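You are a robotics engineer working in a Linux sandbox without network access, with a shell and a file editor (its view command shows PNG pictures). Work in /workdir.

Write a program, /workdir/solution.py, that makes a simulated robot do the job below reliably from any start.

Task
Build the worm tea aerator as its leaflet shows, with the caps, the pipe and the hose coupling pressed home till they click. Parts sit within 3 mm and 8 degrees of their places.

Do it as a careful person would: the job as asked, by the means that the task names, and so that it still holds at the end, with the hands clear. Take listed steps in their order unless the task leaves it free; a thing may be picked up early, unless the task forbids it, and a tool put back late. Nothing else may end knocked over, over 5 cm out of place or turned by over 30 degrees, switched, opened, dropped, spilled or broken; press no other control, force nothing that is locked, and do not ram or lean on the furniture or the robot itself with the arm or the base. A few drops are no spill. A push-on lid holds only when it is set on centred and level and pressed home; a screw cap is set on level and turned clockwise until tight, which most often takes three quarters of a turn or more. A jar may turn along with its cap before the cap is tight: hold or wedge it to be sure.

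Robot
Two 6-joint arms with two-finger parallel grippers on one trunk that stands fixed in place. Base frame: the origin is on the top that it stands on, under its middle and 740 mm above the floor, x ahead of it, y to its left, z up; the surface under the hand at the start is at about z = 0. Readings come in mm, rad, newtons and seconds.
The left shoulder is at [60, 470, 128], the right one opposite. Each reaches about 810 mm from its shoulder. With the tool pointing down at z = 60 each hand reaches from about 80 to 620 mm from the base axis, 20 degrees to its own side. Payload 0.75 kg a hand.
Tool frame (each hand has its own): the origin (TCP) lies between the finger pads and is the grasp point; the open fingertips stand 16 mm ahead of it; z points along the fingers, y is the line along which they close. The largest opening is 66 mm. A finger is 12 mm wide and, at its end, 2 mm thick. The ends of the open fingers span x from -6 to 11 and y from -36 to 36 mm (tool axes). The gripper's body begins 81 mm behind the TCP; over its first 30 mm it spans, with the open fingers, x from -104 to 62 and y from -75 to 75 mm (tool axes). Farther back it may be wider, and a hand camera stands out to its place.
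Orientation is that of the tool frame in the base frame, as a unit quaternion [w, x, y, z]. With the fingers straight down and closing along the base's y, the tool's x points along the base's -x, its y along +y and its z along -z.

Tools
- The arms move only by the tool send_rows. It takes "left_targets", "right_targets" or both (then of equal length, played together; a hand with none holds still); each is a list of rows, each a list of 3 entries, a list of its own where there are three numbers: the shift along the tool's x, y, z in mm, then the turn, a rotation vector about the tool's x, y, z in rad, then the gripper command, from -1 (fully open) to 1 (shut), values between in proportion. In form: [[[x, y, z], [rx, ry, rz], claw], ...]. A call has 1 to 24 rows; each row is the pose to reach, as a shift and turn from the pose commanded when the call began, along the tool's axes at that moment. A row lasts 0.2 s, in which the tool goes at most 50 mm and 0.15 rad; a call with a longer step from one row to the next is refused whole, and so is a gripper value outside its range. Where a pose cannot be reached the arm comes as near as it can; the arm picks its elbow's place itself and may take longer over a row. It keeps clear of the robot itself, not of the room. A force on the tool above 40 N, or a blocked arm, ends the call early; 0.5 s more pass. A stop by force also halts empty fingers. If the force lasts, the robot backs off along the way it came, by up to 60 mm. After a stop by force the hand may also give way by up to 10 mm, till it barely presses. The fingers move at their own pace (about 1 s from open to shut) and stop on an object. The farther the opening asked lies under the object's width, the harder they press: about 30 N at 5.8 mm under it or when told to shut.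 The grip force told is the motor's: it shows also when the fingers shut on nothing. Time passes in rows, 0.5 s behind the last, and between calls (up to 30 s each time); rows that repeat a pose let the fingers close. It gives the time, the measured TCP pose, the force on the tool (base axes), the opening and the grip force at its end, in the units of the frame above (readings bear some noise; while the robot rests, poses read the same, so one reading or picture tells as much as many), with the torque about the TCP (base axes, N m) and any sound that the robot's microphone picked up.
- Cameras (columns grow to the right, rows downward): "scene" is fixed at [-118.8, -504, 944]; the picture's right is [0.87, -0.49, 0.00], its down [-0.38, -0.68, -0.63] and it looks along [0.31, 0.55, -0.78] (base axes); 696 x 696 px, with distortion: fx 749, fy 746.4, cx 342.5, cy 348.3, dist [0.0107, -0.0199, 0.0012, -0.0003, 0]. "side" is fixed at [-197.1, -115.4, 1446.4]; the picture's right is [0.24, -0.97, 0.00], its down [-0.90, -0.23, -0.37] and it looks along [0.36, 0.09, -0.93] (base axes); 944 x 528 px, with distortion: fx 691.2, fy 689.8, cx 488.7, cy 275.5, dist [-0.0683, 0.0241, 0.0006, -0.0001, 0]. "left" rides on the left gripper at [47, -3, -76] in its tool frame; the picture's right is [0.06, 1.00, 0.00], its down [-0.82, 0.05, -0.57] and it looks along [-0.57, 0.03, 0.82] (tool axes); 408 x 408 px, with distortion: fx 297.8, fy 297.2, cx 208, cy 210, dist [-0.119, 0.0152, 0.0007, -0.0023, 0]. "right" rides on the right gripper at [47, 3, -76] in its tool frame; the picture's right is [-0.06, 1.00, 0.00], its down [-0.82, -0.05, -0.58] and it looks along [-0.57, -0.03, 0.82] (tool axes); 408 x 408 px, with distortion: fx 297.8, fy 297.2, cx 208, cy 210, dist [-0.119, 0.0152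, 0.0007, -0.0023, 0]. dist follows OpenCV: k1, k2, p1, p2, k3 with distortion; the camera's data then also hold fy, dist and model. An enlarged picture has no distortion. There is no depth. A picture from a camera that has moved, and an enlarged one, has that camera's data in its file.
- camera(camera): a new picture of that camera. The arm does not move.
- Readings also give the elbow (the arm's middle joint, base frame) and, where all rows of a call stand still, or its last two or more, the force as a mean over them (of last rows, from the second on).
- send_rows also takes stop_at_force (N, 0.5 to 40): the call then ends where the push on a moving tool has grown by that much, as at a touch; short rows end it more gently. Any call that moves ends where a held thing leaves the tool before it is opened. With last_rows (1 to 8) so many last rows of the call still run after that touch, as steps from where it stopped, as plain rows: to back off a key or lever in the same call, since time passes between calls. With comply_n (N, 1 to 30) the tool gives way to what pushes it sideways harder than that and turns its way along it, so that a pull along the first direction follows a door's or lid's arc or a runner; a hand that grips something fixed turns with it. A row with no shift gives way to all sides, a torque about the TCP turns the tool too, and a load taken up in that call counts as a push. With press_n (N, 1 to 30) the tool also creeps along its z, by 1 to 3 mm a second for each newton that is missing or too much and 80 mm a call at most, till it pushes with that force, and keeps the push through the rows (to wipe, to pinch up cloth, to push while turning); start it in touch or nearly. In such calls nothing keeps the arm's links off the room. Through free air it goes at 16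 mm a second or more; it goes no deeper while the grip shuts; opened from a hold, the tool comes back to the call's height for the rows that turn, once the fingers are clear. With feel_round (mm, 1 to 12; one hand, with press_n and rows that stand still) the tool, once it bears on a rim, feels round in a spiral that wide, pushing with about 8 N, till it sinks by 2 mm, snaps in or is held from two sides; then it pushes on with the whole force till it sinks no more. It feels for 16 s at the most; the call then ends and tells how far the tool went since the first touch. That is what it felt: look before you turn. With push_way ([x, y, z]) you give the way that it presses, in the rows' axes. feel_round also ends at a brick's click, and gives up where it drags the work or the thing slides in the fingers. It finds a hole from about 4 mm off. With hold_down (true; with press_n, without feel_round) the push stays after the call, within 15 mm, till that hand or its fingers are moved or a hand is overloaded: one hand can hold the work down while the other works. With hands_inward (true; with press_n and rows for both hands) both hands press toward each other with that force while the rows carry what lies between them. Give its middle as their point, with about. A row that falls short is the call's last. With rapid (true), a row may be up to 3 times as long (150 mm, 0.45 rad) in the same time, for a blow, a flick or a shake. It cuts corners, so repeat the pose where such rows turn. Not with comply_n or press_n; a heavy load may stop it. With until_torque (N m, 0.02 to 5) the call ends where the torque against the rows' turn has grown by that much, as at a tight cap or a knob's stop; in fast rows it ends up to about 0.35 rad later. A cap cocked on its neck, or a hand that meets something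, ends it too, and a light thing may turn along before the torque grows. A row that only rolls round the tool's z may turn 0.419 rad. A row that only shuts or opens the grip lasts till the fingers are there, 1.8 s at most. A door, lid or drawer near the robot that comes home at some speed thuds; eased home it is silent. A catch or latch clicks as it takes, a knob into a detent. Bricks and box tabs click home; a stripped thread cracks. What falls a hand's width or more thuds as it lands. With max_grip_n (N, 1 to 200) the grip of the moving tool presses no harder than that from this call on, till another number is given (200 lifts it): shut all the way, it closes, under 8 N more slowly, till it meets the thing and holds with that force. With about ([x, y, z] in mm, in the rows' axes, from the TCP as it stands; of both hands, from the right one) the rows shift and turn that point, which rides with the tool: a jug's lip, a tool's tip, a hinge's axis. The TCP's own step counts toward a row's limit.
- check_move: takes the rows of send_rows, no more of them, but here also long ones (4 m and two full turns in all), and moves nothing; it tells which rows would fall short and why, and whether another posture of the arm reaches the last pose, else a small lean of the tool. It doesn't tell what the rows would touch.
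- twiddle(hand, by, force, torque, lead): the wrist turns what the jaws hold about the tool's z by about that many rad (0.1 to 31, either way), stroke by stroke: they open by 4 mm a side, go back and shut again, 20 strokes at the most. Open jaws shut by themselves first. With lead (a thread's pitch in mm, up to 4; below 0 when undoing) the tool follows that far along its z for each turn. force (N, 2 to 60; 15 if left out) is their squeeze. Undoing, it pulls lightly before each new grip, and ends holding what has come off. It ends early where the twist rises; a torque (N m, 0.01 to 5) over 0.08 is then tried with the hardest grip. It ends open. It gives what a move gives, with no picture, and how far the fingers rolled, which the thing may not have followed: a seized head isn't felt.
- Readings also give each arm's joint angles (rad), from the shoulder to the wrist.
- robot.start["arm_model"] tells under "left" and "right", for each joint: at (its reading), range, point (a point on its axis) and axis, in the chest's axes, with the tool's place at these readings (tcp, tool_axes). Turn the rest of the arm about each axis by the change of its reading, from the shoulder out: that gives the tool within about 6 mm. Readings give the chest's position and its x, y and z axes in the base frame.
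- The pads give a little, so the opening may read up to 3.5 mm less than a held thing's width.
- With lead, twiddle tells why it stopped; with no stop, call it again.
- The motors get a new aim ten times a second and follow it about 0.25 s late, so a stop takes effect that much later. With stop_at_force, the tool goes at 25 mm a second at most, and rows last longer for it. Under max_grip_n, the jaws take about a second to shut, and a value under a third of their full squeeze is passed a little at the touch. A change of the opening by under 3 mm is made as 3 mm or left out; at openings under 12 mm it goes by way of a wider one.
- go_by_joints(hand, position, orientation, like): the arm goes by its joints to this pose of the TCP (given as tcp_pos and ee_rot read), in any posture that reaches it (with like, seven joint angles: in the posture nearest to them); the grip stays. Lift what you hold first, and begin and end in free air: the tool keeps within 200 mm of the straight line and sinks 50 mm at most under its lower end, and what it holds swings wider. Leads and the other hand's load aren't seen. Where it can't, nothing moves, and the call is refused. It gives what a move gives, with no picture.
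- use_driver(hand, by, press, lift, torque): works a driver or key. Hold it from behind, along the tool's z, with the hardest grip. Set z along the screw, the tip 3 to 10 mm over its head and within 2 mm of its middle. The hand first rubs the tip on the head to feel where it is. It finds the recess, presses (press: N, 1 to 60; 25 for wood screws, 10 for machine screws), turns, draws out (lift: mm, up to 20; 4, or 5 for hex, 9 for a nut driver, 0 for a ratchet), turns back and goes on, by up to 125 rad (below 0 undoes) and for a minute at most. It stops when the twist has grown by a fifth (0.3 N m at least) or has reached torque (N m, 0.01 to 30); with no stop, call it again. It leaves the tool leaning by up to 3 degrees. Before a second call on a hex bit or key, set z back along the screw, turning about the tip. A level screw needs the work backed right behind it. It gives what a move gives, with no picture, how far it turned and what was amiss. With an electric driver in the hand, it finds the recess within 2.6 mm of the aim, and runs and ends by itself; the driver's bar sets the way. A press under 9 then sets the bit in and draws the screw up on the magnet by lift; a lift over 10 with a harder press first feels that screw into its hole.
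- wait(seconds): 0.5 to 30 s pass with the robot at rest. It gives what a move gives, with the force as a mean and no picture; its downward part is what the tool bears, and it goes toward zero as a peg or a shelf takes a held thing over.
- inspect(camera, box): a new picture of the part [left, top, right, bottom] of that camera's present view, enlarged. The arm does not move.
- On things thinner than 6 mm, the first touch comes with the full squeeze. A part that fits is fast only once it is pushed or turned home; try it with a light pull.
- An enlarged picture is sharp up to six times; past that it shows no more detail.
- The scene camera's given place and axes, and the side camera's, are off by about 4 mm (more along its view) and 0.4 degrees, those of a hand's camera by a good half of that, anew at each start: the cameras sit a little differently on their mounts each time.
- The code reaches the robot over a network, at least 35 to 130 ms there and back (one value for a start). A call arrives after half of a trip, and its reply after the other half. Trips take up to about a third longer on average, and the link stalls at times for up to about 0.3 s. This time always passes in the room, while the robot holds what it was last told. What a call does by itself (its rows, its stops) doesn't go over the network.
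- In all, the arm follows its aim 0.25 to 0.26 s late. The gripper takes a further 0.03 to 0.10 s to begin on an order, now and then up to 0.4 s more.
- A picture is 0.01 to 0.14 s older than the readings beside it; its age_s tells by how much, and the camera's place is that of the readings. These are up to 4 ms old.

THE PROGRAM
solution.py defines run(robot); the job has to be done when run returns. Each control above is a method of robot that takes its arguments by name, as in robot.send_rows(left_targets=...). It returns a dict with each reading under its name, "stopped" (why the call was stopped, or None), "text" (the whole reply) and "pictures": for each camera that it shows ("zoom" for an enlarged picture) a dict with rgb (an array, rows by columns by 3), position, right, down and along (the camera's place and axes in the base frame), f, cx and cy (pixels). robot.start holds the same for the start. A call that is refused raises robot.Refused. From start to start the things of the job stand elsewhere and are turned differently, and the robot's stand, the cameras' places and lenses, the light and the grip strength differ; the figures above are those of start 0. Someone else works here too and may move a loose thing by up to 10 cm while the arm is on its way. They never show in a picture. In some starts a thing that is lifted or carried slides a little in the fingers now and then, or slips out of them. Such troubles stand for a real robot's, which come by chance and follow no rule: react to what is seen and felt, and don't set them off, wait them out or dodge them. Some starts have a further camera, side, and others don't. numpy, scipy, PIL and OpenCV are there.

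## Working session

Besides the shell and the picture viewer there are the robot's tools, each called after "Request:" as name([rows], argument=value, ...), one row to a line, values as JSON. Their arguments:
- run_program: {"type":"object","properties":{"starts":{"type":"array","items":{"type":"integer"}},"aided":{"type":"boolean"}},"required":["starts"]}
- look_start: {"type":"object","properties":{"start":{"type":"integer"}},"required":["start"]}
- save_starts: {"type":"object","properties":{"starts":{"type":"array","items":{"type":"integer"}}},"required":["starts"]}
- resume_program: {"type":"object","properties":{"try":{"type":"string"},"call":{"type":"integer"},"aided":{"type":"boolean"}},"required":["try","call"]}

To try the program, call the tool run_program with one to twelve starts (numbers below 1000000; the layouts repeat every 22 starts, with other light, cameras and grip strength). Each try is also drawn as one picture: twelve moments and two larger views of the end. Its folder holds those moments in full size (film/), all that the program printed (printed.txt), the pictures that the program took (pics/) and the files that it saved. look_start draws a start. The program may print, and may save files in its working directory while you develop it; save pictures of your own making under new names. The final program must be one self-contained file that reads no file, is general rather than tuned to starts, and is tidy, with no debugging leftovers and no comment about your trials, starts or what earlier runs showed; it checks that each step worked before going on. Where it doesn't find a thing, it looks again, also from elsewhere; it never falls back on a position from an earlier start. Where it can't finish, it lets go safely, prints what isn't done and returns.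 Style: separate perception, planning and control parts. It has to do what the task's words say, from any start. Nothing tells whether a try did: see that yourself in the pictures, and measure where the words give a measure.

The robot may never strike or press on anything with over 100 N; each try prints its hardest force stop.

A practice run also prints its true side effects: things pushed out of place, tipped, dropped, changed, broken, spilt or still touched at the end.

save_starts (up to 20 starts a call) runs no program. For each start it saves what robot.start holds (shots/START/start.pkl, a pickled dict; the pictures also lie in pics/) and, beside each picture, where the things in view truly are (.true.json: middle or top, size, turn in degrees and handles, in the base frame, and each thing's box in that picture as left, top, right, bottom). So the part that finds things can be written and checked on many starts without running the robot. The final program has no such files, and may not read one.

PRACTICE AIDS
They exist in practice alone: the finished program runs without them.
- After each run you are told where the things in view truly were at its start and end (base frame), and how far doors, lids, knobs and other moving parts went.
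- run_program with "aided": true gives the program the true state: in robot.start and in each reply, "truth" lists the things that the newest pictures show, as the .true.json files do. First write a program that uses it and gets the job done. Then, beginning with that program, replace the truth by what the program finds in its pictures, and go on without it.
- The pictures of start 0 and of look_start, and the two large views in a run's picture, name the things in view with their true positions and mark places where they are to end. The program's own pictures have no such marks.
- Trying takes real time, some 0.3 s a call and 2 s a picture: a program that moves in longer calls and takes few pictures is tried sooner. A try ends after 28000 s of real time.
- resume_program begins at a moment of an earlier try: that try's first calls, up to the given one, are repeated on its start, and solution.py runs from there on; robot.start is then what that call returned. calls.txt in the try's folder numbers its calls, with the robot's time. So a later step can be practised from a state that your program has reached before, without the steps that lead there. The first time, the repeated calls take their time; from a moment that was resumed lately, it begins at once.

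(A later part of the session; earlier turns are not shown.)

```bash
cd /workdir && cat src/n_job.py
```

```text
from m_hand import *  # DEV

# ======================================================================================
# The job
# ======================================================================================

BASE_LOOKOUTS = ((430, -60), (400, -78), (470, -45), (320, -62))                               # reach, degrees outward
SURVEY = ((450, -70), (450, -45), (330, -72), (330, -35), (330, 0), (170, -65), (170, 0))
BASE_VIEWS = ((300, 0, 0, 0.2), (270, 0.7, 5, 0.15), (270, -0.7, 5, 0.15), (230, 0, 25, 0.15), (240, 0, -5, 0.1),
              (330, 0, 20, 0.15))                                                   # distance, swerve, lean, off axis
SEARCH_SPOTS = [np.array([x, y, 10.0]) for x in (110, 270, 420) for y in (-520, -350, -175, 0, 175, 350, 520)]
PATIENCE = 20                   # troubles at one seat; a vain search of the whole bench counts as seven
MISHAPS = (Trouble, ArithmeticError, LookupError, ValueError, cv2.error)       # a picture may also defy the reckoning


class Survey:
    """The first look at the bench from high above, which also calibrates the arms."""

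    def __init__(self, arms, scene):
        self.arms, self.scene = arms, scene

    @staticmethod
    def glide(arm, tool):
        """Go to a pose above everything. Returns whether it is in reach."""
        q = arm.kinematics.posture(tool)
        if q is not None:
            arm.follow([q], pace=45, free=False)
        return q is not None

    @staticmethod
    def look(arm):
        view = arm.look()
        if arm.mount_score < 0.88:
            measure_mount(arm, view)
        return view

    def lookout(self, arm):
        """A picture that shows the base, and the base's fit in it."""
        for reach, degrees in BASE_LOOKOUTS:
            if self.glide(arm, polar(arm, reach, degrees, 265, -5)):
                view = self.look(arm)
                fit = search_base(view, self.scene.base_shape)
                if fit:
                    return view, fit
        raise Trouble('the base is not in sight')

    def sight_base(self, arm):
        """Find the base and look at it from several sides. Returns the sightings and the first picture."""
        scene, (first, fit) = self.scene, self.lookout(arm)
        middle = fit.frame[:3, 3] + UP * 50
        corners = carry(fit.frame, [1.2 * post + UP * z for post in POSTS for z in (20, POST_TOP)])
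        if scene.base is None:
            scene.base = levelled(fit.frame)
        guess = min((fit.frame @ pose(turn_z(k * math.pi / 2)) for k in range(4)),
                    key=lambda frame: norm(difference(frame, scene.base)[3:]))
        sightings = [Sighting(first, fit_base(first, scene.base_shape, guess, reach=3) or fit, whole=True)]
        for distance, swerve, lean, off_axis in BASE_VIEWS:
            tool = viewing_pose(arm, middle, distance, bearing(arm, middle) + swerve, lean * DEG, off_axis)
            lowest = 230 if abs(tool[1, 3] - middle[1]) > 170 else 190
            if self.glide(arm, shifted(tool, UP * max(lowest - tool[2, 3], 0))):
                view = arm.look(corners)
                found = fit_base(view, scene.base_shape, guess, reach=60)
                if found:
                    sightings.append(Sighting(view, found, whole=True))
        self.glide(arm, polar(arm, *BASE_LOOKOUTS[0], 265, -5))
        return sightings, first

    def run(self):
        scene, sightings, views = self.scene, [], []
        scene.base, scene.loose = None, []
        for arm in self.arms:
            arm.pin()
            if arm.tool[2, 3] < 270:
                arm.follow([arm.kinematics.raised(arm.q, 280 - arm.tool[2, 3])], pace=45, free=False)
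        for arm in self.arms:
            self.glide(arm, parked(arm))
        for arm in self.arms:
            found, first = self.sight_base(arm)
            sightings += found
            views.append(first)
            for reach, degrees in SURVEY:
                if self.glide(arm, polar(arm, reach, degrees, 260, -15 if reach < 400 else -8)):
                    views.append(self.look(arm))
            self.glide(arm, parked(arm))
        scene.calibrate(self.arms, sightings)
        misses = [norm(sighting.frame()[:3, 3] - scene.base[:3, 3]) for sighting in sightings]
        note('misses', np.sort(misses))  # DEV
        if sum(miss < 5 for miss in misses) < max(len(misses) - 2, 7):
            raise Trouble('the views of the base do not agree')
        scene.furnish([view.arm.place_view(view) for view in views])
        for kinds in (SEARCH_ORDER[:1], SEARCH_ORDER[1:]):
            for view in views:
                scene.observe(view, kinds)
        scene.calibrate(self.arms, sightings)
        scene.furnish([view.arm.place_view(view) for view in views])
        scene.loose += [Part(PIPE, frame) for frame in scene.holders()]
        note('survey', ' '.join('%s(%d,%d,%d;%d;%.1f)' % (p.kind.name, *p.middle.round(), round(angle_between(p.axis, UP) / DEG), p.sharpness) for p in scene.loose))  # DEV


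class Job:
    """Fills the seats one by one, and copes with what goes wrong."""

    def __init__(self, robot):
        self.arms = [Arm(robot, side) for side in ('left', 'right')]
        self.scene = Scene()
        self.planner = Planner(self.scene, self.arms)
        self.hands = Hands(self.arms, self.scene, self.planner)
        self.search_poses = []
        self.to_do = [seat for seats in STEPS for seat in seats]

    # ---- looking for things

    def scan(self, point):
        """A wide look at a place, from another side than before; None where there is no way to one."""
        hands = self.hands
        if not hands.held and abs(point[1]) > 90:
            hands.use(self.arms[int(point[1] < 0)])
        if not hands.held:
            hands.arm.claw = claw_for(WIDE_OPEN)
        earlier = [tool for place, tool in self.search_poses if norm(place - point) < 60][-3:]
        try:
            view = hands.look_at(point, 300.0, 60.0, earlier)
        except NoWay:
            return None
        self.search_poses.append((point, view.tool))
        return view

    def search(self, kind, places, looks=None):
        """Look twice at each of some places, then over the whole bench, until a part of this kind shows up."""
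        known = self.scene.parts(kind)
        spots = [place * [1, 1, 0] + UP * 10 for place in places] * 2
        spots += sorted(SEARCH_SPOTS, key=lambda spot: norm(spot - places[0]))
        for view in filter(None, map(self.scan, spots[:looks])):
            self.scene.observe(view)
            if kind is PIPE and not self.scene.parts(PIPE):
                self.scene.find_pipe(view)
            note('   searched', [tuple(p.middle.round().astype(int).tolist()) for p in self.scene.parts(kind)])  # DEV
            if any(part not in known for part in self.scene.parts(kind)):
                return

    def search_base(self):
        shifts = np.array([(0, 0, 60), (0, 0, 60), (0, 80, 60), (0, -80, 60), (-80, 0, 60), (80, 0, 60)])
        return any(map(self.scene.find_base, filter(None, map(self.scan, self.scene.base[:3, 3] + shifts))))

    def clearest(self, kind):
        """As many parts of a kind as are still needed: those seen most clearly, but none that has failed too often."""
        parts = sorted((part for part in self.scene.parts(kind) if part.failures < 5), key=lambda part: -part.sharpness)
        return parts[:sum(seat.kind is kind for seat in self.to_do)]

    def candidates(self, kind):
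        """The parts to choose from. If none is left, the search begins with those that may have been misread."""
        if not self.clearest(kind):
            doubtful = [part for part in self.scene.loose if part not in self.clearest(part.kind)]
            for part in doubtful:
                self.scene.forget(part)
            self.search(kind, [part.middle for part in doubtful] + [self.scene.base[:3, 3]])
        if not self.clearest(kind):
            raise Unseen(f'no {kind.name} is to be seen')
        return self.clearest(kind)

    # ---- building

    def fetch(self, seat):
        """Take a part for the seat. One that lies badly, or one that is in its way, is first set down elsewhere."""
        planner, hands = self.planner, self.hands
        for _ in range(6):
            parts = self.candidates(seat.kind)
            neighbours = [other for other in self.scene.loose if other.kind not in (seat.kind, PIPE) and other.failures < 3
                          and any(norm(other.middle - part.middle) < 60 + other.kind.size for part in parts)]
            direct = planner.direct(parts, seat)
            first = direct or planner.staging(parts) or planner.staging(neighbours)
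            part = first.part if first else min(parts, key=lambda part: part.failures)
            part.failures += 1
            note('take', part.kind.name, part.middle, part.axis, *([first.arm.side, 'lean', first.lean / DEG, 'cost', first.cost] if first else ['NO PLAN']), '' if direct else 'staging')  # DEV
            hands.use(first.arm if first else self.arms[int(part.middle[1] < 0)])
            hands.examine(part)
            if part in parts and hands.take(lambda: planner.direct([part], seat, hands.arm)):
                return
            if first and not direct and hands.take(lambda: planner.staging([part], hands.arm)):
                hands.set_down().failures = part.failures
        raise Trouble(f'no {seat.kind.name} can be taken')

    def get_clear(self, trouble):
        """After a trouble, free the hand from what it may touch. Returns the kind and place of a part that it has lost."""
        hands, arm = self.hands, self.hands.arm
        held, seat = hands.held, hands.threaded
        place = held and carry(arm.tool, held.frame[:3, 3])
        lost = held and (isinstance(trouble, Slip) or not arm.holds(held.kind.width))
        if lost or seat:
            hands.let_go()
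        if lost or seat or isinstance(trouble, Bump):
            arm.rise(seat.travel + HOVER if seat else LIFT)
        return (held.kind, [place]) if lost and not seat else None

    def recover(self, trouble, seat):
        """Get the hand clear after a trouble, and look at what may have changed."""
        lost = self.get_clear(trouble)
        if isinstance(trouble, (Lost, Bump)) and not self.search_base() and self.hands.held:
            self.hands.set_down()                       # it blocks the view
            self.search_base()
        held = self.hands.held
        if lost and lost[0] is seat.kind and norm((lost[1][0] - carry(self.scene.base, seat.frame[:3, 3]))[:2]) < 15:
            self.scene.set_built(seat)                  # it may have fallen into place
        elif lost:
            self.search(*lost, looks=5)
        elif isinstance(trouble, Missing):
            self.search(trouble.kind, [trouble.place], looks=3)
        elif held and not isinstance(trouble, Lost):
            held.troubles += 1
            if held.troubles >= (4 if held.kind is PIPE else 2):
                self.hands.set_down()

    def fill(self, seat):
        """Fill a seat, trying again after troubles. Returns whether its part is home."""
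        scene, hands = self.scene, self.hands
        trouble, presses, patience = None, 0, PATIENCE
        for arm in self.arms:
            arm.heard = ''
        while patience > 0:
            try:
                if trouble:
                    last, trouble = trouble, None
                    self.recover(last, seat)
                if hands.held and hands.held.kind is not seat.kind:
                    hands.set_down()
                if seat not in scene.built:
                    if not hands.held:
                        self.fetch(seat)
                    hands.slide_home(seat, *hands.thread(seat))
                height = hands.height_over(seat)
                clicked = any(CLICK in arm.heard for arm in self.arms)
                note('done', seat.kind.name, clicked, height)  # DEV
                if height is None and not (clicked and seat.clicks):
                    scene.set_built(seat, False)
                    raise Missing(seat.kind, carry(scene.base, seat.frame[:3, 3]))
                home = clicked if seat.clicks else height < 3
                if home or presses == 4:
                    return home
                hands.press_from_above(seat, height)
                presses += 1
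            except MISHAPS as caught:
                note_trouble(caught)  # DEV
                trouble = caught
                patience -= 7 if isinstance(trouble, Unseen) else 1
        raise trouble

    def build(self):
        """Survey the bench, then fill the seats in the leaflet's order, as long as each part at least goes on."""
        for tries_left in (2, 1, 0):
            try:
                Survey(self.arms, self.scene).run()
                break
            except MISHAPS as trouble:
                note_trouble(trouble)  # DEV
                self.scene.base = None
                if not tries_left:
                    raise
        shoulder = self.arms[0].kinematics.shoulder
        for seats in STEPS:
            if STEPS.index(seats) not in MINE.get('steps', range(8)): continue  # DEV
            for seat in sorted(seats, key=lambda seat: -norm(carry(self.scene.base, seat.frame[:3, 3]) - shoulder)):
                if len(self.scene.built) < MINE.get('built', 0): self.scene.set_built(seat)  # DEV
                if self.fill(seat):
                    self.to_do.remove(seat)

    def withdraw(self, trouble):
        """Put down what the hand still holds, and take it away from the work."""
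        hands = self.hands
        for tries_left in (3, 2, 1, 0) if self.scene.base is not None else ():
            try:
                if trouble:
                    self.get_clear(trouble)
                if hands.held and tries_left:
                    hands.set_down()
                elif hands.held:
                    hands.lower_and_let_go()
                return hands.park()
            except MISHAPS as caught:
                note_trouble(caught)  # DEV
                trouble = caught


def run(robot):
    dev_prepare(robot)  # DEV
    job, trouble = Job(robot), None
    dev_start(job)  # DEV
    try:
        job.build()
    except MISHAPS as caught:
        trouble = caught
        print(f'Stopped: {trouble}.')
    except Exception:  # DEV
        dev_end(job); raise  # DEV
    job.withdraw(trouble)
    left = ', '.join(seat.kind.name for seat in job.to_do)
    print(f'Not in place or not clicked home: {left}.' if left else 'The aerator is built.')
    dev_end(job)  # DEV
```

```bash
cd /workdir && cat src/a_geometry.py src/f_arm.py
```

```text
import contextlib
import copy
import itertools
import math
import re

import cv2
import numpy as np
from scipy.spatial.transform import Rotation

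# ======================================================================================
# Geometry: millimetres and radians; a pose is a 4 x 4 matrix
# ======================================================================================

EX, EY, UP = np.eye(3)
IDENTITY = np.eye(4)
DEG = math.pi / 180
norm = np.linalg.norm


def unit(v):
    v = np.asarray(v, float)
    return v / np.maximum(norm(v, axis=-1, keepdims=True), 1e-12)


def turn(vector):
    """Rotation matrix of a rotation vector."""
    return cv2.Rodrigues(np.asarray(vector, float))[0]


def turn_x(angle):
    c, s = math.cos(angle), math.sin(angle)
    return np.array([[1, 0, 0], [0, c, -s], [0, s, c]])


def turn_y(angle):
    c, s = math.cos(angle), math.sin(angle)
    return np.array([[c, 0, s], [0, 1, 0], [-s, 0, c]])


def turn_z(angle):
    c, s = math.cos(angle), math.sin(angle)
    return np.array([[c, -s, 0], [s, c, 0], [0, 0, 1]])


def turn_vector(matrix):
    return Rotation.from_matrix(matrix[:3, :3]).as_rotvec()


def pose(rotation=None, place=(0, 0, 0)):
    result = IDENTITY.copy()
    if rotation is not None:
        result[:3, :3] = rotation
    result[:3, 3] = place
    return result


def inverse(frame):
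    return pose(frame[:3, :3].T, -frame[:3, :3].T @ frame[:3, 3])


def carry(frame, points):
    return np.asarray(points, float) @ frame[:3, :3].T + frame[:3, 3]


def shifted(frame, shift):
    return pose(frame[:3, :3], frame[:3, 3] + shift)


def nudged(frame, step):
    """The frame shifted by step[:3] and turned about its origin by step[3:], in outer axes."""
    return pose(turn(step[3:]) @ frame[:3, :3], frame[:3, 3] + step[:3])


def difference(frame, start):
    """The step that nudges start into frame."""
    return np.r_[frame[:3, 3] - start[:3, 3], turn_vector(frame[:3, :3] @ start[:3, :3].T)]


def swing(a, b):
    """Shortest rotation that takes the direction a to the direction b."""
    axis = np.cross(a, b)
    if norm(axis) < 1e-9:
        axis = np.cross(a, EX if abs(a[0]) < 0.9 else EY)
    return turn(unit(axis) * angle_between(a, b))


def angle_between(a, b):
    return math.atan2(norm(np.cross(a, b)), np.dot(a, b))


def axis_pose(place, axis=UP):
    return pose(swing(UP, unit(axis)), place)


def framed(place, axis, toward):
    """Pose with z along the axis and x as near to `toward` as may be."""
    side = unit(np.cross(axis, toward))
    return pose(np.c_[np.cross(side, axis), side, axis], place)


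def level(heading):
    return np.array([math.cos(heading), math.sin(heading), 0.0])


def wrap(angle):
    return (angle + math.pi) % (2 * math.pi) - math.pi


def tool_axes(heading, lean):
    """Tool pointing down, then leaning its fingers out along the heading (camera side low)."""
    return turn_z(heading) @ turn_y(math.pi - lean)


TOOL_IN_HAND = turn_y(math.pi / 2)


class Kinematics:
    """One arm: waist, shoulder, elbow and a three-axis wrist. Angles have the same sense for both arms."""

    def __init__(self, model, chest):
        used = [0, 1, 3, 4, 5, 6]
        point, axis = np.array(model['point']), np.array(model['axis'])
        tcp, at = np.array(model['tcp']), np.array(model['at'])
        self.sense = np.ones(6)
        self.sense[0] = np.sign(axis[0][2])
        self.sense[3] = np.sign(axis[4] @ (point[5] - point[3]))
        self.sense[5] = np.sign(axis[6] @ (tcp - point[5]))
        self.limits = np.sort(np.array(model['range'])[used] * self.sense[:, None], axis=1)
        self.shoulder = point[1] + chest
        upper = point[3] - point[1]
        self.upper, self.fore, self.hand = norm(upper), norm(point[5] - point[3]), norm(tcp - point[5])
        self.bend = math.atan2(upper @ level(at[0] * self.sense[0]), upper[2]) - at[1]
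        self.used = used

    def from_readings(self, angles):
        return np.array(angles)[self.used] * self.sense

    def chain(self, q):
        """Tool pose, and a point and the axis of each joint."""
        waist, lift = turn_z(q[0]), q[1] + self.bend
        side = waist[:, 1]
        elbow = self.shoulder + waist @ (math.sin(lift) * self.upper, 0, math.cos(lift) * self.upper)
        fore = waist @ turn_y(q[1] + q[2] - math.pi / 2)
        wrist = elbow + fore[:, 0] * self.fore
        hand = fore @ turn_x(q[3]) @ turn_y(q[4])
        tool = pose(hand @ turn_x(q[5]) @ TOOL_IN_HAND, wrist + hand[:, 0] * self.hand)
        points = np.array([self.shoulder, self.shoulder, elbow, wrist, wrist, wrist])
        return tool, points, np.array([UP, side, side, fore[:, 0], hand[:, 1], hand[:, 0]])

    def tool(self, q):
        return self.chain(q)[0]

    def shoulder_and_elbow(self, reach):
        """Elbow-up angles that put the wrist at `reach` from the shoulder."""
        span = norm(reach)
        inner = math.acos((self.upper ** 2 + self.fore ** 2 - span ** 2) / (2 * self.upper * self.fore))
        lift = math.acos((self.upper ** 2 + span ** 2 - self.fore ** 2) / (2 * self.upper * span))
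        return math.acos(reach[2] / span) - lift - self.bend, math.pi - inner + self.bend

    def posture(self, tool, margin=0.06, spare=8.0, bent=0.25):
        """Joint angles for a tool pose, clear of the joints' ends, full stretch and a straight wrist; or None."""
        reach = tool[:3, 3] - tool[:3, 2] * self.hand - self.shoulder
        if not 60 < norm(reach) < self.upper + self.fore - spare:
            return None
        waist = math.atan2(reach[1], reach[0])
        shoulder, elbow = self.shoulder_and_elbow(reach)
        m = turn_y(math.pi / 2 - shoulder - elbow) @ turn_z(-waist) @ tool[:3, :3] @ TOOL_IN_HAND.T
        pitch = math.acos(min(1.0, max(-1.0, m[0, 0])))
        q = np.array([waist, shoulder, elbow, math.atan2(m[1, 0], -m[2, 0]), pitch, math.atan2(m[0, 1], m[0, 2])])
        return q if pitch > bent and self.spare(q) > margin else None

    def spare(self, q):
        """How far the joints are from their ends."""
        return min((q - self.limits[:, 0]).min(), (self.limits[:, 1] - q).min())

    def raised(self, q, height):
        """The posture with the wrist higher up; the tool keeps its axes as far as the joints allow."""
        tool, points, _ = self.chain(q)
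        reach = points[3] + UP * height - self.shoulder
        reach *= min(1.0, (self.upper + self.fore - 15) / norm(reach))
        same = self.posture(shifted(tool, self.shoulder + reach - points[3]))
        if same is not None and np.abs(same - q)[3:].max() < 1.0:
            return same
        return np.r_[q[0], self.shoulder_and_elbow(reach), q[3:]]
from e_gripper import *  # DEV
from devtrace import *  # DEV

# ======================================================================================
# Control: one arm
# ======================================================================================

WRIST_FLEX = 0.5 * DEG                                          # for each N m
STIFFNESS = np.array([60.0, 240.0, 310.0, 15.0, 100.0, 15.0])    # of the joints' servos, N m a radian


def claw_for(gap):
    return float(np.clip(1 - 2 * gap / WIDE_OPEN, -1, 1))


class Trouble(Exception):
    """A step did not go as planned; the scene has to be looked at anew."""


class Bump(Trouble):
    """The hand has met something."""


class Slip(Trouble):
    """The part has left the fingers."""


class NoWay(Trouble):
    """There is no clear way to a pose."""


class Missing(Trouble):
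    """A part is not at the place where it was."""

    def __init__(self, kind, place):
        super().__init__(f'the {kind.name} is not where it was')
        self.kind, self.place = kind, place


class Unseen(Trouble):
    """A search of the whole bench has not found a part."""


class Lost(Trouble):
    """The base is not where it was."""


class Arm:
    """One arm: its readings corrected by calibration, moves that allow for joint friction, and its camera."""

    def __init__(self, robot, side):
        self.robot, self.side = robot, side
        self.kinematics = Kinematics(robot.start['arm_model'][side], np.array(robot.start['chest position']))
        self.errors = np.zeros(9)            # joint zero offsets, then the flex of shoulder, elbow and wrist
        self.told_mounts, self.greys = [], []
        self.mount_error, self.mount_score = np.eye(4), 0.6
        self.lag_trim = np.zeros((2, 6))
        self.claw = -1.0
        self.take(robot.start)
        self.commanded = self.read_tool
        self.spare_view = View(robot.start['pictures'][side])
        self.note_mount(self.spare_view)
        self.heard = ''

    # ---- state

    def take(self, reply):
        w, x, y, z = reply[self.side + '_ee_rot']
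        self.read_tool = pose(Rotation.from_quat([x, y, z, w]).as_matrix(), reply[self.side + '_tcp_pos'])
        self.joint_readings = [float(angle) for angle in reply[self.side + '_joint angles']]
        self.read_q = self.angles_of(self.read_tool, self.kinematics.from_readings(self.joint_readings))
        self.gap = reply[self.side + '_finger_gap']
        self.squeeze = abs(reply[self.side + '_gripper_force'])
        self.force = np.array(reply[self.side + '_wrist_force'])

    def angles_of(self, tool, q):
        """Joint angles near q that give this tool pose."""
        scale = np.array([1, 1, 1, 100, 100, 100])
        for _ in range(2):
            now, points, axes = self.kinematics.chain(q)
            slopes = np.c_[np.cross(axes, now[:3, 3] - points), axes].T * scale[:, None]
            q = q + np.linalg.solve(slopes.T @ slopes + 100 * np.eye(6), slopes.T @ (difference(tool, now) * scale))
        return q

    def loads(self, q):
        """Gravity's torque on each joint in N m, from rough link masses."""
        tool, points, axes = self.kinematics.chain(q)
        centres = np.array([points[1] + 0.7 * (points[2] - points[1]), points[2] + 0.4 * (points[3] - points[2]),
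                            points[2] + 0.85 * (points[3] - points[2]), *carry(tool, [(0, 0, -155), (-22, 0, -100)])])
        weights = np.triu(np.ones((6, 5)), -1) * [0.8, 0.8, 0.32, 0.4, 0.6] * 9.81e-3
        return (np.cross(axes, weights @ centres - points * weights.sum(1, keepdims=True)) @ -UP)

    def correction(self, q, errors=None):
        """True joint angles less read ones."""
        errors = self.errors if errors is None else errors
        flex = np.r_[0, errors[6:8], np.full(3, WRIST_FLEX + errors[8])]
        return errors[:6] + flex * self.loads(q)

    @property
    def q(self):
        return self.read_q + self.correction(self.read_q)

    @property
    def tool(self):
        return self.kinematics.tool(self.q)

    def holds(self, width):
        return abs(self.gap - width + 1) < 3.2 and self.squeeze > 3

    # ---- camera

    def note_mount(self, view):
        self.told_mounts.append(difference(inverse(self.read_tool) @ view.told, np.eye(4)))
        self.told_mount = nudged(np.eye(4), np.median(self.told_mounts, axis=0))

    @property
    def mount(self):
        return self.mount_error @ self.told_mount

    def camera_pose(self, read_q, errors=None):
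        return self.kinematics.tool(read_q + self.correction(read_q, errors)) @ self.mount

    def look(self, at=None):
        """A picture from the hand; with `at`, enlarged to hold these points."""
        box = None if at is None else self.zoom_box(at)
        if box is None:
            reply = self.robot.camera(camera=self.side)
            picture = reply['pictures'][self.side]
            if len(self.greys) < 8:
                self.greys.append(usual_grey(picture['rgb']))
        else:
            reply = self.robot.inspect(camera=self.side, box=box)
            picture = reply['pictures']['zoom']
        view = View(picture, np.median(self.greys, axis=0))
        if len(self.told_mounts) < 25:
            self.note_mount(view)
        view.arm, view.gap = self, self.gap
        view.read_q = self.angles_of(view.told @ inverse(self.told_mount), self.read_q)
        self.place_view(view)
        trace_view(view, reply)  # DEV
        return view

    def place_view(self, view):
        view.frame = self.camera_pose(view.read_q)
        view.tool = view.frame @ inverse(self.mount)
        cover_fingers(view, view.tool, view.gap)
        return view

    def lens(self, tool=None):
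        """The camera as it would stand with the tool at this pose."""
        self.spare_view.frame = (self.tool if tool is None else tool) @ self.mount
        return self.spare_view

    def zoom_box(self, points):
        lens = self.lens()
        px = np.clip(lens.pixels(points), 0, [lens.width, lens.height])
        size = max(np.ptp(px, axis=0).max() + 16, lens.width / 6)
        if size > 0.85 * min(lens.width, lens.height):
            return None
        corner = np.clip((px.min(0) + px.max(0) - size) / 2, 0, [lens.width - size, lens.height - size])
        return [int(c) for c in (*corner, *(corner + size))]

    # ---- motion

    def lags(self, q):
        """How far the command leads each joint while it moves up (first row) or down."""
        load = self.loads(q)
        both = np.array([[0.12, 0.12, -0.07, 0.13, 0.12, 0.2], [-0.12, -0.22, -0.85, -0.15, -0.25, -0.2]])
        both[:, 1] += -0.12 * load[1] + np.array([0.065, -0.065]) * abs(load[1])
        both[:, 2] += np.array([-0.03, -0.12]) * (load[2] - 4.7)
        both[:, 3] -= 0.35 * load[3]
        return both * DEG + self.lag_trim

    def aim(self, q, going):
        """The pose to command for the true joint angles q; `going` is each joint's direction, from -1 to 1."""
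        up, down = self.lags(q)
        return self.kinematics.tool(q - self.correction(q) + (up + down) / 2 + going * (up - down) / 2)

    def call(self, name, **arguments):
        try:
            reply = getattr(self.robot, name)(**arguments)
        except self.robot.Refused as refusal:
            raise Trouble(f'{name} refused: {refusal}')
        self.take(reply)
        self.heard += reply['text']
        trace(self, name, reply)  # DEV
        if 'out of reach' in reply['text']:
            self.commanded = self.read_tool
            raise Bump('the arm fell short')
        if reply['stopped']:
            self.commanded = self.read_tool
            raise (Bump if 'force' in reply['stopped'] or 'block' in reply['stopped'] else Slip)(reply['stopped'])
        return reply

    def targets(self, aims, claw):
        """Commanded poses as the robot's rows."""
        moves = [inverse(self.commanded) @ aim for aim in aims]
        return {self.side + '_targets': [[move[:3, 3].tolist(), turn_vector(move).tolist(), claw] for move in moves]}

    def clears_body(self, postures, gap):
        """Ask the robot whether it would let the hand reach these postures, and a little more, so near its own body."""
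        over = self.kinematics.raised(postures[0], 120)
        aims = [self.aim(q, np.zeros(6)) for q in (*np.linspace(self.q, over, 10)[1:], *postures)]
        inward = [unit((self.kinematics.shoulder - aim[:3, 3]) * [1, 1, 0]) for aim in aims]
        try:
            reply = self.robot.check_move(**self.targets([shifted(aim, 3 * way) for aim, way in zip(aims, inward)], claw_for(gap)))
        except self.robot.Refused:
            return False
        note('   check_move', reply['text'][:110])  # DEV
        short = re.search(r'short: row ([\d, ]+)', reply['text'])
        return not short or int(short[1].split(',')[-1]) <= len(aims) - len(postures)

    def send(self, aims):
        """Play commanded poses as rows, adding rows where a step would be too long."""
        rows, last = [], self.commanded
        for aim in aims:
            step = difference(aim, last)
            count = int(max(norm(step[:3]) / 48, norm(step[3:]) / 0.145)) + 1
            rows += [nudged(last, step * (k + 1) / count) for k in range(count)]
            last = aim
        while rows:
            count = len(rows) if len(rows) <= 24 else min(24, len(rows) - 6)
            self.call('send_rows', **self.targets(rows[:count], self.claw))
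            self.commanded, rows = rows[count - 1], rows[count:]
            LOG['calls'][-1]['commanded'] = self.commanded  # DEV

    def pin(self):
        """Command the present pose outright, so that rows count from a known pose again."""
        goal = self.aim(self.q, np.zeros(6))
        x, y, z, w = Rotation.from_matrix(goal[:3, :3]).as_quat().tolist()
        self.call('go_by_joints', hand=self.side, position=goal[:3, 3].tolist(), orientation=[w, x, y, z],
                  like=self.joint_readings)
        self.commanded = goal

    def rise(self, height):
        """Straight up from wherever a stop has left the hand."""
        self.send([shifted(self.commanded, UP * min(h, height)) for h in np.arange(8, height + 24, 8)])
        self.pin()

    def feel_down(self):
        """Straight down until the hand or its load touches something."""
        aims = [shifted(self.commanded, -UP * depth) for depth in np.linspace(0, self.tool[2, 3], 24)]
        with contextlib.suppress(Bump):
            self.call('send_rows', **self.targets(aims, self.claw), stop_at_force=8)
        self.commanded = self.read_tool

    def follow(self, path, pace=30.0, pause=0, free=True):
        """Pass through true joint angles at `pace` mm a row, then ease the motors into their dead band.

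        In `free` air, what each joint then lacks is its lag in this posture, and is allowed for from then on."""
        aims, start, last, going = [], self.q, self.q, np.zeros(6)
        for q in path:
            step = difference(self.kinematics.tool(q), self.kinematics.tool(last))
            count = int(max(norm(step[:3]), np.abs(q - last).max() * 330, norm(step[3:]) * 280) / pace) + 1
            going = np.clip(going + (q - last) / (0.04 * DEG), -1, 1)
            aims += [self.aim(last + (q - last) * min((k + 1) / count, 1), going) for k in range(count + pause)]
            last = q
        self.send(aims + aims[-1:] * (3 - pause) + [self.aim(last, going * 0.3)])
        trace_move(self, start, last, going, free)  # DEV
        if free:
            lack = np.clip(last - self.q, -0.5 * DEG, 0.5 * DEG)
            self.lag_trim += 0.4 * lack * np.array([going > 0.9, going < -0.9])
            self.lag_trim = np.clip(self.lag_trim, -0.8 * DEG, 0.8 * DEG)

    def straight(self, tool, spacing=12.0):
        """Joint angles along the straight way to a tool pose."""
        start = self.tool
        step = difference(tool, start)
        count = int(max(norm(step[:3]), 150 * norm(step[3:])) / spacing) + 1
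        path = [self.q]
        for k in range(count):
            q = self.kinematics.posture(nudged(start, step * (k + 1) / count), margin=0.02, spare=1.0, bent=0.1)
            if q is None or np.abs(q - path[-1]).max() > 1.0:
                raise Trouble('the straight way leaves the reach')
            path.append(q)
        return path[1:]

    def line(self, tool, pace=13.0, free=True):
        self.follow(self.straight(tool, min(pace * 0.95, 12.0)), pace, free=free)

    def settle(self, tool, point, tolerance, pace=13.0):
        """Bring a point that rides on the tool to its place: within `tolerance` sideways, thrice that in height."""
        for _ in range(5):
            miss = (carry(self.tool, point) - carry(tool, point)) / [1, 1, 3]
            if norm(miss) < tolerance and norm(difference(self.tool, tool)[3:]) < 0.015:
                return
            self.line(tool, pace)

    def yielding(self, q, point, force):
        """How far the joints give way when the tool's point pushes with a force."""
        tool, points, axes = self.kinematics.chain(q)
        return np.cross(axes, carry(tool, point) - points) @ force / 1000 / STIFFNESS

    def push(self, q, point, forces):
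        """Press with one force after another, a row each, at the posture q."""
        self.send([self.aim(q + self.yielding(q, point, force), np.zeros(6)) for force in forces])

    def set_gap(self, gap):
        self.claw = claw_for(gap)
        self.send([self.commanded])
```

```bash
cd /workdir && cat src/g_calibrate.py src/h_route.py src/i_furniture.py
```

```text
from f_arm import *  # DEV


def firmness(place, tilt, axes=np.eye(3)):
    """6 x 6 weight of a nudge from standard deviations in mm and rad along the given axes."""
    weight = np.zeros((6, 6))
    weight[:3, :3] = axes @ np.diag(np.broadcast_to(place, 3) ** -2.0) @ axes.T
    weight[3:, 3:] = axes @ np.diag(np.broadcast_to(tilt, 3) ** -2.0) @ axes.T
    return weight


def measure_mount(arm, view):
    """Where the camera sits on the hand, from the outline of the open fingers; the clearest picture counts."""
    view.frame, view.covered = arm.told_mount, np.zeros_like(view.covered)
    guesses = [pose(None, view.frame[:3, :3] @ shift) for shift in itertools.product((-3, 3), (-3, 3), (-12, -6, 0, 6, 12))]
    fits = [Fit([view], FingerEdges(WIDE_OPEN), guess, (18, 12, 8, 5, 3, 2, 2), (np.eye(4), firmness(5.0, 0.003)))
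            for guess in guesses]
    fit = max(fits, key=lambda fit: fit.score)
    note('mount', fit.score, fit.frame[:3, 3])  # DEV
    if fit.score > arm.mount_score:
        arm.mount_error, arm.mount_score = inverse(fit.frame), fit.score
    arm.place_view(view)


def search_base(view, shape):
    """The base's pose anywhere before the robot: four posts on a square, bare or with parts on them."""
    colours = [view.paint(name) for name in set(shape.paints) & {'brass', 'blue', 'orange'}]
    colour = cv2.GaussianBlur(np.max(colours, axis=0) * (1 - view.covered), (0, 0), 1.5)
    step = 2.0
    x, y = np.meshgrid(np.arange(40, 620, step), np.arange(-340, 340, step), indexing='ij')
    evidence = np.zeros(x.shape, np.float32)
    for z in np.linspace(DECK + 16, POST_TOP - 6, 6):
        points = np.stack([x, y, np.full(x.shape, z)], -1)
        evidence += sample(colour, view.pixels(points)) * view.shows(points) / 6
    evidence = np.clip(evidence - cv2.blur(evidence, (13, 13) if len(colours) == 1 else (25, 25)), 0, 0.45)
    evidence = cv2.GaussianBlur(cv2.dilate(evidence, np.ones((5, 5), np.uint8)), (0, 0), 1.5)
    best = (0, None)
    for heading in np.arange(0, 90, 3) * DEG:
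        shifts = np.round(np.array(POSTS) @ turn_z(heading).T / step).astype(int)
        total = sum(np.roll(evidence, (-dx, -dy), (0, 1)) for dx, dy, _ in shifts)
        cell = np.unravel_index(np.argmax(total), total.shape)
        if total[cell] > best[0]:
            best = (total[cell], pose(turn_z(heading), (x[cell], y[cell], 0)))
    if best[1] is None:
        return None
    fits = [fit_base(view, shape, best[1] @ pose(turn_z(k * math.pi / 2)), reach=6) for k in range(4)]
    return max(filter(None, fits), key=lambda fit: fit.score, default=None)


def fit_base(view, shape, guess, reach=40):
    fit = Fit([view], shape, slide(view, shape, guess, reach), spans=(10, 8, 6, 4, 2.5, 2, 2))
    return fit if fit.score > 0.5 and fit.count > 60 else None


class Sighting:
    """A fitted pose, tied to the joint readings at which it was seen; of a round part only the place counts."""

    def __init__(self, view, fit, whole=False):
        self.arm, self.read_q = view.arm, view.read_q
        self.in_camera = inverse(fit.seen_from) @ fit.frame
        doubt = np.linalg.inv(fit.weight / 4 + 1e-4 * np.eye(6)) + np.diag([0.3 ** 2] * 3 + [0.0015 ** 2] * 3)
        self.weight = np.linalg.inv(doubt)
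        if not whole:
            sight = fit.frame[:3, 3] - view.eye
            self.weight = np.zeros((6, 6))
            self.weight[:3, :3] = np.linalg.inv(doubt[:3, :3] + np.outer(sight, sight) * 0.015 ** 2)

    def frame(self, errors=None):
        return self.arm.camera_pose(self.read_q, errors) @ self.in_camera


JOINT_DOUBT = np.array([0.8, 0.5, 0.5, 1.8, 1.8, 1.8, 0.03, 0.03, 0.15]) * DEG


def calibrate(arms, marks):
    """Set the arms' errors to agree with all sightings of the marks: (pose, its doubt, sightings). Returns their poses."""
    spread = np.concatenate([JOINT_DOUBT] * len(arms) + [doubt for _, doubt, _ in marks])
    scaled, first = np.zeros(len(spread)), 9 * len(arms)
    for robust in (False, True, True, True, True):
        values, normal, pull = scaled * spread, np.eye(len(spread)), -scaled
        for index, (frame, _, sightings) in enumerate(marks):
            of_mark = slice(first + 6 * index, first + 6 * index + 6)
            for sighting in sightings:
                of_arm = slice(9 * arms.index(sighting.arm), 9 * arms.index(sighting.arm) + 9)
                seen = sighting.frame(values[of_arm])
                miss = difference(seen, nudged(frame, values[of_mark]))
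                slopes = np.zeros((6, len(spread)))
                slopes[:, of_mark] = np.eye(6)
                slopes[:, of_arm] = np.array([difference(seen, sighting.frame(values[of_arm] + 1e-5 * e))
                                              for e in np.eye(9)]).T / 1e-5
                slopes *= spread
                weight = sighting.weight / (1 + robust * (miss @ sighting.weight @ miss) / 9)
                normal, pull = normal + slopes.T @ weight @ slopes, pull + slopes.T @ weight @ miss
        scaled = scaled + np.linalg.solve(normal, pull)
    values = scaled * spread
    for index, arm in enumerate(arms):
        arm.errors = values[9 * index:9 * index + 9]
    return [nudged(frame, step) for (frame, _, _), step in zip(marks, values[first:].reshape(-1, 6))]
from g_calibrate import *  # DEV

# ======================================================================================
# Planning: ways through free air
# ======================================================================================


# Balls along the upper arm and the forearm: their shares of shoulder, elbow and wrist, and their radii.
LINK_SHARES = np.r_[np.linspace((1, 0, 0), (0, 1, 0), 7)[3:], np.linspace((0, 1, 0), (0, 0, 1), 8)[1:]]
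LINK_RADII = np.array([35, 35, 38, 45, 40, 35, 35, 35, 38, 38, 38], float)


def room_along(arm, postures, balls, blocks):
    """Room around the arm and the balls that ride on its tool, for each posture."""
    chains = [arm.kinematics.chain(q) for q in postures]
    hand = placed([tool for tool, _, _ in chains], balls)
    links = LINK_SHARES @ np.array([points[1:4] for _, points, _ in chains])
    return np.minimum(clearance(hand, balls[:, 3], blocks), clearance(links, LINK_RADII, blocks))


def sweep(arm, a, b):
    """About how far the hand travels between two postures."""
    reach = norm((arm.kinematics.tool(a)[:3, 3] + arm.kinematics.tool(b)[:3, 3]) / 2 - arm.kinematics.shoulder)
    return norm((b - a) * [reach + 40, reach, 420, 220, 220, 130])


def route(arm, goal, balls, blocks, margin):
    """Postures to pass on a clear way to the goal, lowest way first; None if there is no such way."""
    start, kinematics = arm.q, arm.kinematics
    ends = room_along(arm, [start, goal], balls, blocks)
    known = {}

    def clear(a, b):
        key = a.tobytes() + b.tobytes()
        if key not in known:
            postures = np.linspace(a, b, int(sweep(arm, a, b) / 14) + 2)
            needed = [min(margin, ends[0] - 1.5 + 0.1 * sweep(arm, start, q), ends[1] - 1.5 + 0.1 * sweep(arm, q, goal))
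                      for q in postures]
            known[key] = np.all(room_along(arm, postures, balls, blocks) >= needed)
        return known[key]

    heights = sorted(itertools.product((0, 35, 70, 120, 180, 260), repeat=2), key=sum)
    for detour in (False, True):
        for first, second in heights:
            way = [start, kinematics.raised(start, first) if first else start,
                   kinematics.raised(goal, second) if second else goal, goal]
            if detour:
                middle = (way[1] + way[2]) / 2
                way.insert(2, np.r_[middle[0], -0.6, 1.7, middle[3:]])
            legs = [(a, b) for a, b in zip(way, way[1:]) if a is not b]
            if all(clear(a, b) for a, b in sorted(legs, key=lambda leg: sweep(arm, *leg))):
                return [b for _, b in legs]
    return None


def viewing_pose(arm, point, distance, heading, lean, off_axis=0.0):
    """Tool pose from which the camera sees the point, `off_axis` toward the picture's free upper half."""
    axes = tool_axes(heading, lean)
    sight = arm.mount[:3, :3] @ [0, -math.sin(off_axis), math.cos(off_axis)]
    return pose(axes, point - axes @ (arm.mount[:3, 3] + distance * sight))


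def bearing(arm, point):
    way = np.asarray(point)[:2] - arm.kinematics.shoulder[:2]
    return math.atan2(way[1], way[0])


def polar(arm, reach, degrees, height, lean):
    """A tool pose given by its reach and bearing from the arm's shoulder, mirrored for the right arm."""
    heading = degrees * DEG * np.sign(arm.kinematics.shoulder[1])
    return pose(tool_axes(heading, lean * DEG), arm.kinematics.shoulder * [1, 1, 0] + reach * level(heading) + UP * height)


def parked(arm):
    return polar(arm, 220, 0, 270, -10)
from h_route import *  # DEV

# ======================================================================================
# Perception: what stands on the bench besides the parts
# ======================================================================================

BOARD_TOP = 9.0


class Slab:
    """A flat box with its origin in the middle of its underside; fits like a Shape."""
    paints = ['wood']

    def __init__(self, half_x, half_y):
        self.half = np.array([half_x, half_y, 0.0])

    def edges(self, eye, spacing):
        found = []
        for out in (EX, EY, -EX, -EY):
            along = np.cross(UP, out)
            length = abs(along @ self.half) - 3
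            foot = out * self.half + along * np.linspace(-length, length, min(int(length / spacing), 50) + 2)[:, None]
            facing = (eye - out * self.half) @ out > 0.15 * eye[2]
            for z, outline in ((0, True), (BOARD_TOP, False)) if facing else ((BOARD_TOP, True),):
                found.append(np.c_[foot + UP * z, np.tile(np.r_[along, out, outline], (len(foot), 1))])
        found = np.concatenate(found)
        return found[:, :3], found[:, 3:6], found[:, 6:9], found[:, 9] > 0, np.zeros(len(found), int)


def pegs(*rows):
    return [(x, y, 'wood', [(0, BOARD_TOP), (r, BOARD_TOP), (r, BOARD_TOP + h), (0, BOARD_TOP + h)])
            for x, ys, r, h in rows for y in ys]


BOARD = Slab(99.5, 119.5)
HOLDER, HOLDER_TOP = np.array([60.0, -75.0, 0.0]), 40.0
SMALL_PEGS = Shape(*pegs(*[(x, (-93, -31, 31, 93), 4.5, h) for x, h in ((-65, 6), (0, 6), (66, 14))]))
HOLDER_SOLID = (*HOLDER[:2], 'wood', np.array(ring(9.15, 13.6, HOLDER_TOP - BOARD_TOP)) + [0, BOARD_TOP])
LARGE_PEGS, PIPE_HOLDER = Shape(*pegs((-50, (-80, 0, 80), 6.5, 9), (50, (60,), 6.5, 9)), HOLDER_SOLID), Shape(HOLDER_SOLID)
LEAFLET_SLOPE, LEAFLET_SLANT = 54 * DEG, 300.0


def columns(shape, frame):
    """An obstacle for each solid of an upright shape."""
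    return [column(*carry(frame, (x, y, 0))[:2], *profile.max(0), foot=profile[:, 1].min()) for x, y, profile in shape.solids]


class Board:
    """One of the two wooden trays that the kit came on."""

    def __init__(self, frame, pegs):
        self.frame, self.pegs = frame, pegs

    def covers(self, point, border=0.0):
        return np.all(np.abs(carry(inverse(self.frame), point)[..., :2]) < BOARD.half[:2] + border, axis=-1)

    def slab(self):
        return Block(self.frame @ pose(None, UP * (BOARD_TOP - 20) / 2), (*BOARD.half[:2], (BOARD_TOP + 20) / 2))

    def refit(self, view):
        fit = Fit([view], BOARD, self.frame, spans=(7 * view.scale(self.frame[:3, 3]) ** 0.5, 5, 3, 2),
                  belief=(self.frame, firmness([3, 3, 0.3], [0.001, 0.001, 0.01])))
        if fit.count > 25 and fit.score > 0.4:
            self.frame = levelled(fit.frame)


def levelled(frame):
    return pose(turn(UP * math.atan2(frame[1, 0], frame[0, 0])), frame[:3, 3] * [1, 1, 0])


class Grid:
    """A grid over the bench, as seen from above."""

    def __init__(self, step=2.0, x=(40, 680), y=(-680, 680)):
        self.step = step
        self.x, self.y = np.meshgrid(np.arange(*x, step), np.arange(*y, step), indexing='ij')

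    def points(self, z):
        return np.stack([self.x, self.y, np.full(self.x.shape, float(z))], -1)

    def place(self, row, column):
        return np.array([self.x[0, 0] + row * self.step, self.y[0, 0] + column * self.step, 0.0])

    def mosaic(self, views, layer, z):
        """Mean of a picture layer over the views that show each cell, near and steep views counting most."""
        points, total, weight = self.points(z), 0.0, 1e-6
        for view in views:
            px = view.pixels(points)
            steep = ((view.eye[2] - z) / norm(points - view.eye, axis=-1)) ** 6
            share = view.shows(points) * (sample(view.covered, px) < 0.5) * steep
            total, weight = total + share * sample(layer(view), px), weight + share
        return total / weight, weight > 0.03


def board_guesses(views):
    """Up to two poses at which a board covers wood and has none around it."""
    grid = Grid(step=3.0)
    wood = grid.mosaic(views, lambda view: view.paint('wood'), BOARD_TOP)[0].astype(np.float32)
    around = Grid(3.0, (-180, 181), (-180, 181)).points(0)
    headings, matches = np.arange(0, 180, 2) * DEG, []
    for heading in headings:
        beyond = (np.abs(around @ turn_z(heading)) - BOARD.half)[..., :2].max(-1)
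        inside, rim = beyond < 0, (beyond >= 0) & (beyond < 24)
        matches.append(cv2.filter2D(wood, -1, inside / inside.sum() - rim / rim.sum(), borderType=cv2.BORDER_CONSTANT))
    matches = np.array(matches)
    for _ in range(2):
        index, row, column = np.unravel_index(np.argmax(matches), matches.shape)
        note('   board', matches.max())  # DEV
        if matches.max() > 0.4:
            yield pose(turn_z(headings[index]), grid.place(row, column))
        matches[:, norm(grid.points(0) - grid.place(row, column), axis=-1) < 190] = 0


def find_boards(views):
    """The boards; their pegs tell which is which and how it is turned."""
    boards = []
    for guess in board_guesses(views):
        near = sorted(views, key=lambda view: (not view.shows(guess[:3, 3]), norm(view.eye - guess[:3, 3])))[:5]
        frame = levelled(Fit(near, BOARD, guess, (8, 6, 4, 2.5, 2), (guess, firmness([6, 6, 1], [0.003, 0.003, 0.05]))).frame)
        options = [Board(frame @ pose(turn_z(half)), pegs) for half in (0, math.pi) for pegs in (SMALL_PEGS, LARGE_PEGS)]
        boards.append(max(options, key=lambda board: peg_evidence(near, board)))
    return boards


def peg_evidence(views, board):
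    """Mean strength of the colour steps along the pegs' edges, the taller pegs counting more."""
    matches = [m for m in (Edges(view, board.pegs, board.frame, 2.5, spacing=2.0) for view in views) if m.count]
    return sum(m.merit.sum() for m in matches) / (sum(m.count for m in matches) + 10)


def find_leaflets(views):
    """Frames at the middle of the leaflets' lower edges, where the bench's grey steps up to the paper's white."""
    grid = Grid(x=(300, 700))
    light, seen = grid.mosaic(views, lambda view: np.log(view.tone[..., 2] + 10), 3.0)
    plain = grid.mosaic(views, lambda view: view.paint('grey'), 3.0)[0] * seen
    light, plain = (cv2.blur(layer.astype(np.float32), (3, 4)) for layer in (light, plain))
    rise = np.roll(light, -3, 0) - np.roll(light, 4, 0)
    rise = np.clip(rise, -0.1, 0.2) * np.roll(plain, -3, 0) * np.roll(plain, 4, 0)
    rows, columns = np.indices(rise.shape)
    span, found = int(410 / grid.step), []
    for _ in range(2):
        best = (0.045, None)
        for slope in np.arange(-0.25, 0.25, 0.006):
            slanted = sample(rise, np.stack([columns, rows + slope * (columns - rise.shape[1] / 2)], -1))
            total = cv2.blur(slanted, (span, 1), borderType=cv2.BORDER_CONSTANT)
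            row, column = np.unravel_index(np.argmax(total), total.shape)
            if total[row, column] > best[0]:
                best = (total[row, column], (row + slope * (column - rise.shape[1] / 2), column, slope))
        if best[1]:
            row, column, slope = best[1]
            found.append(pose(turn(-UP * math.atan(slope)), grid.place(row, column)))
            rise[:, max(column - span // 2 - 10, 0):column + span // 2 + 10] = 0
    return found


def leaflet_block(frame):
    face = frame @ pose(turn(EY * (math.pi / 2 - LEAFLET_SLOPE))) @ pose(None, (30, 0, LEAFLET_SLANT / 2))
    return Block(face, (30, 245, LEAFLET_SLANT / 2), margin=4.0)


def find_pots(views):
    """Middles of the patches of earthenware that are too wide to be parts."""
    grid = Grid(step=3.0)
    clay = grid.mosaic(views, lambda view: np.maximum(view.paint('orange'), view.paint('red')), 40.0)[0] > 0.45
    width, found = cv2.distanceTransform(clay.astype(np.uint8), cv2.DIST_L2, 3) * grid.step, []
    while width.max() > 22:
        row, column = np.unravel_index(np.argmax(width), width.shape)
        found.append(grid.place(row, column))
        cv2.circle(width, (int(column), int(row)), int(36 / grid.step), 0, -1)
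    return found
```

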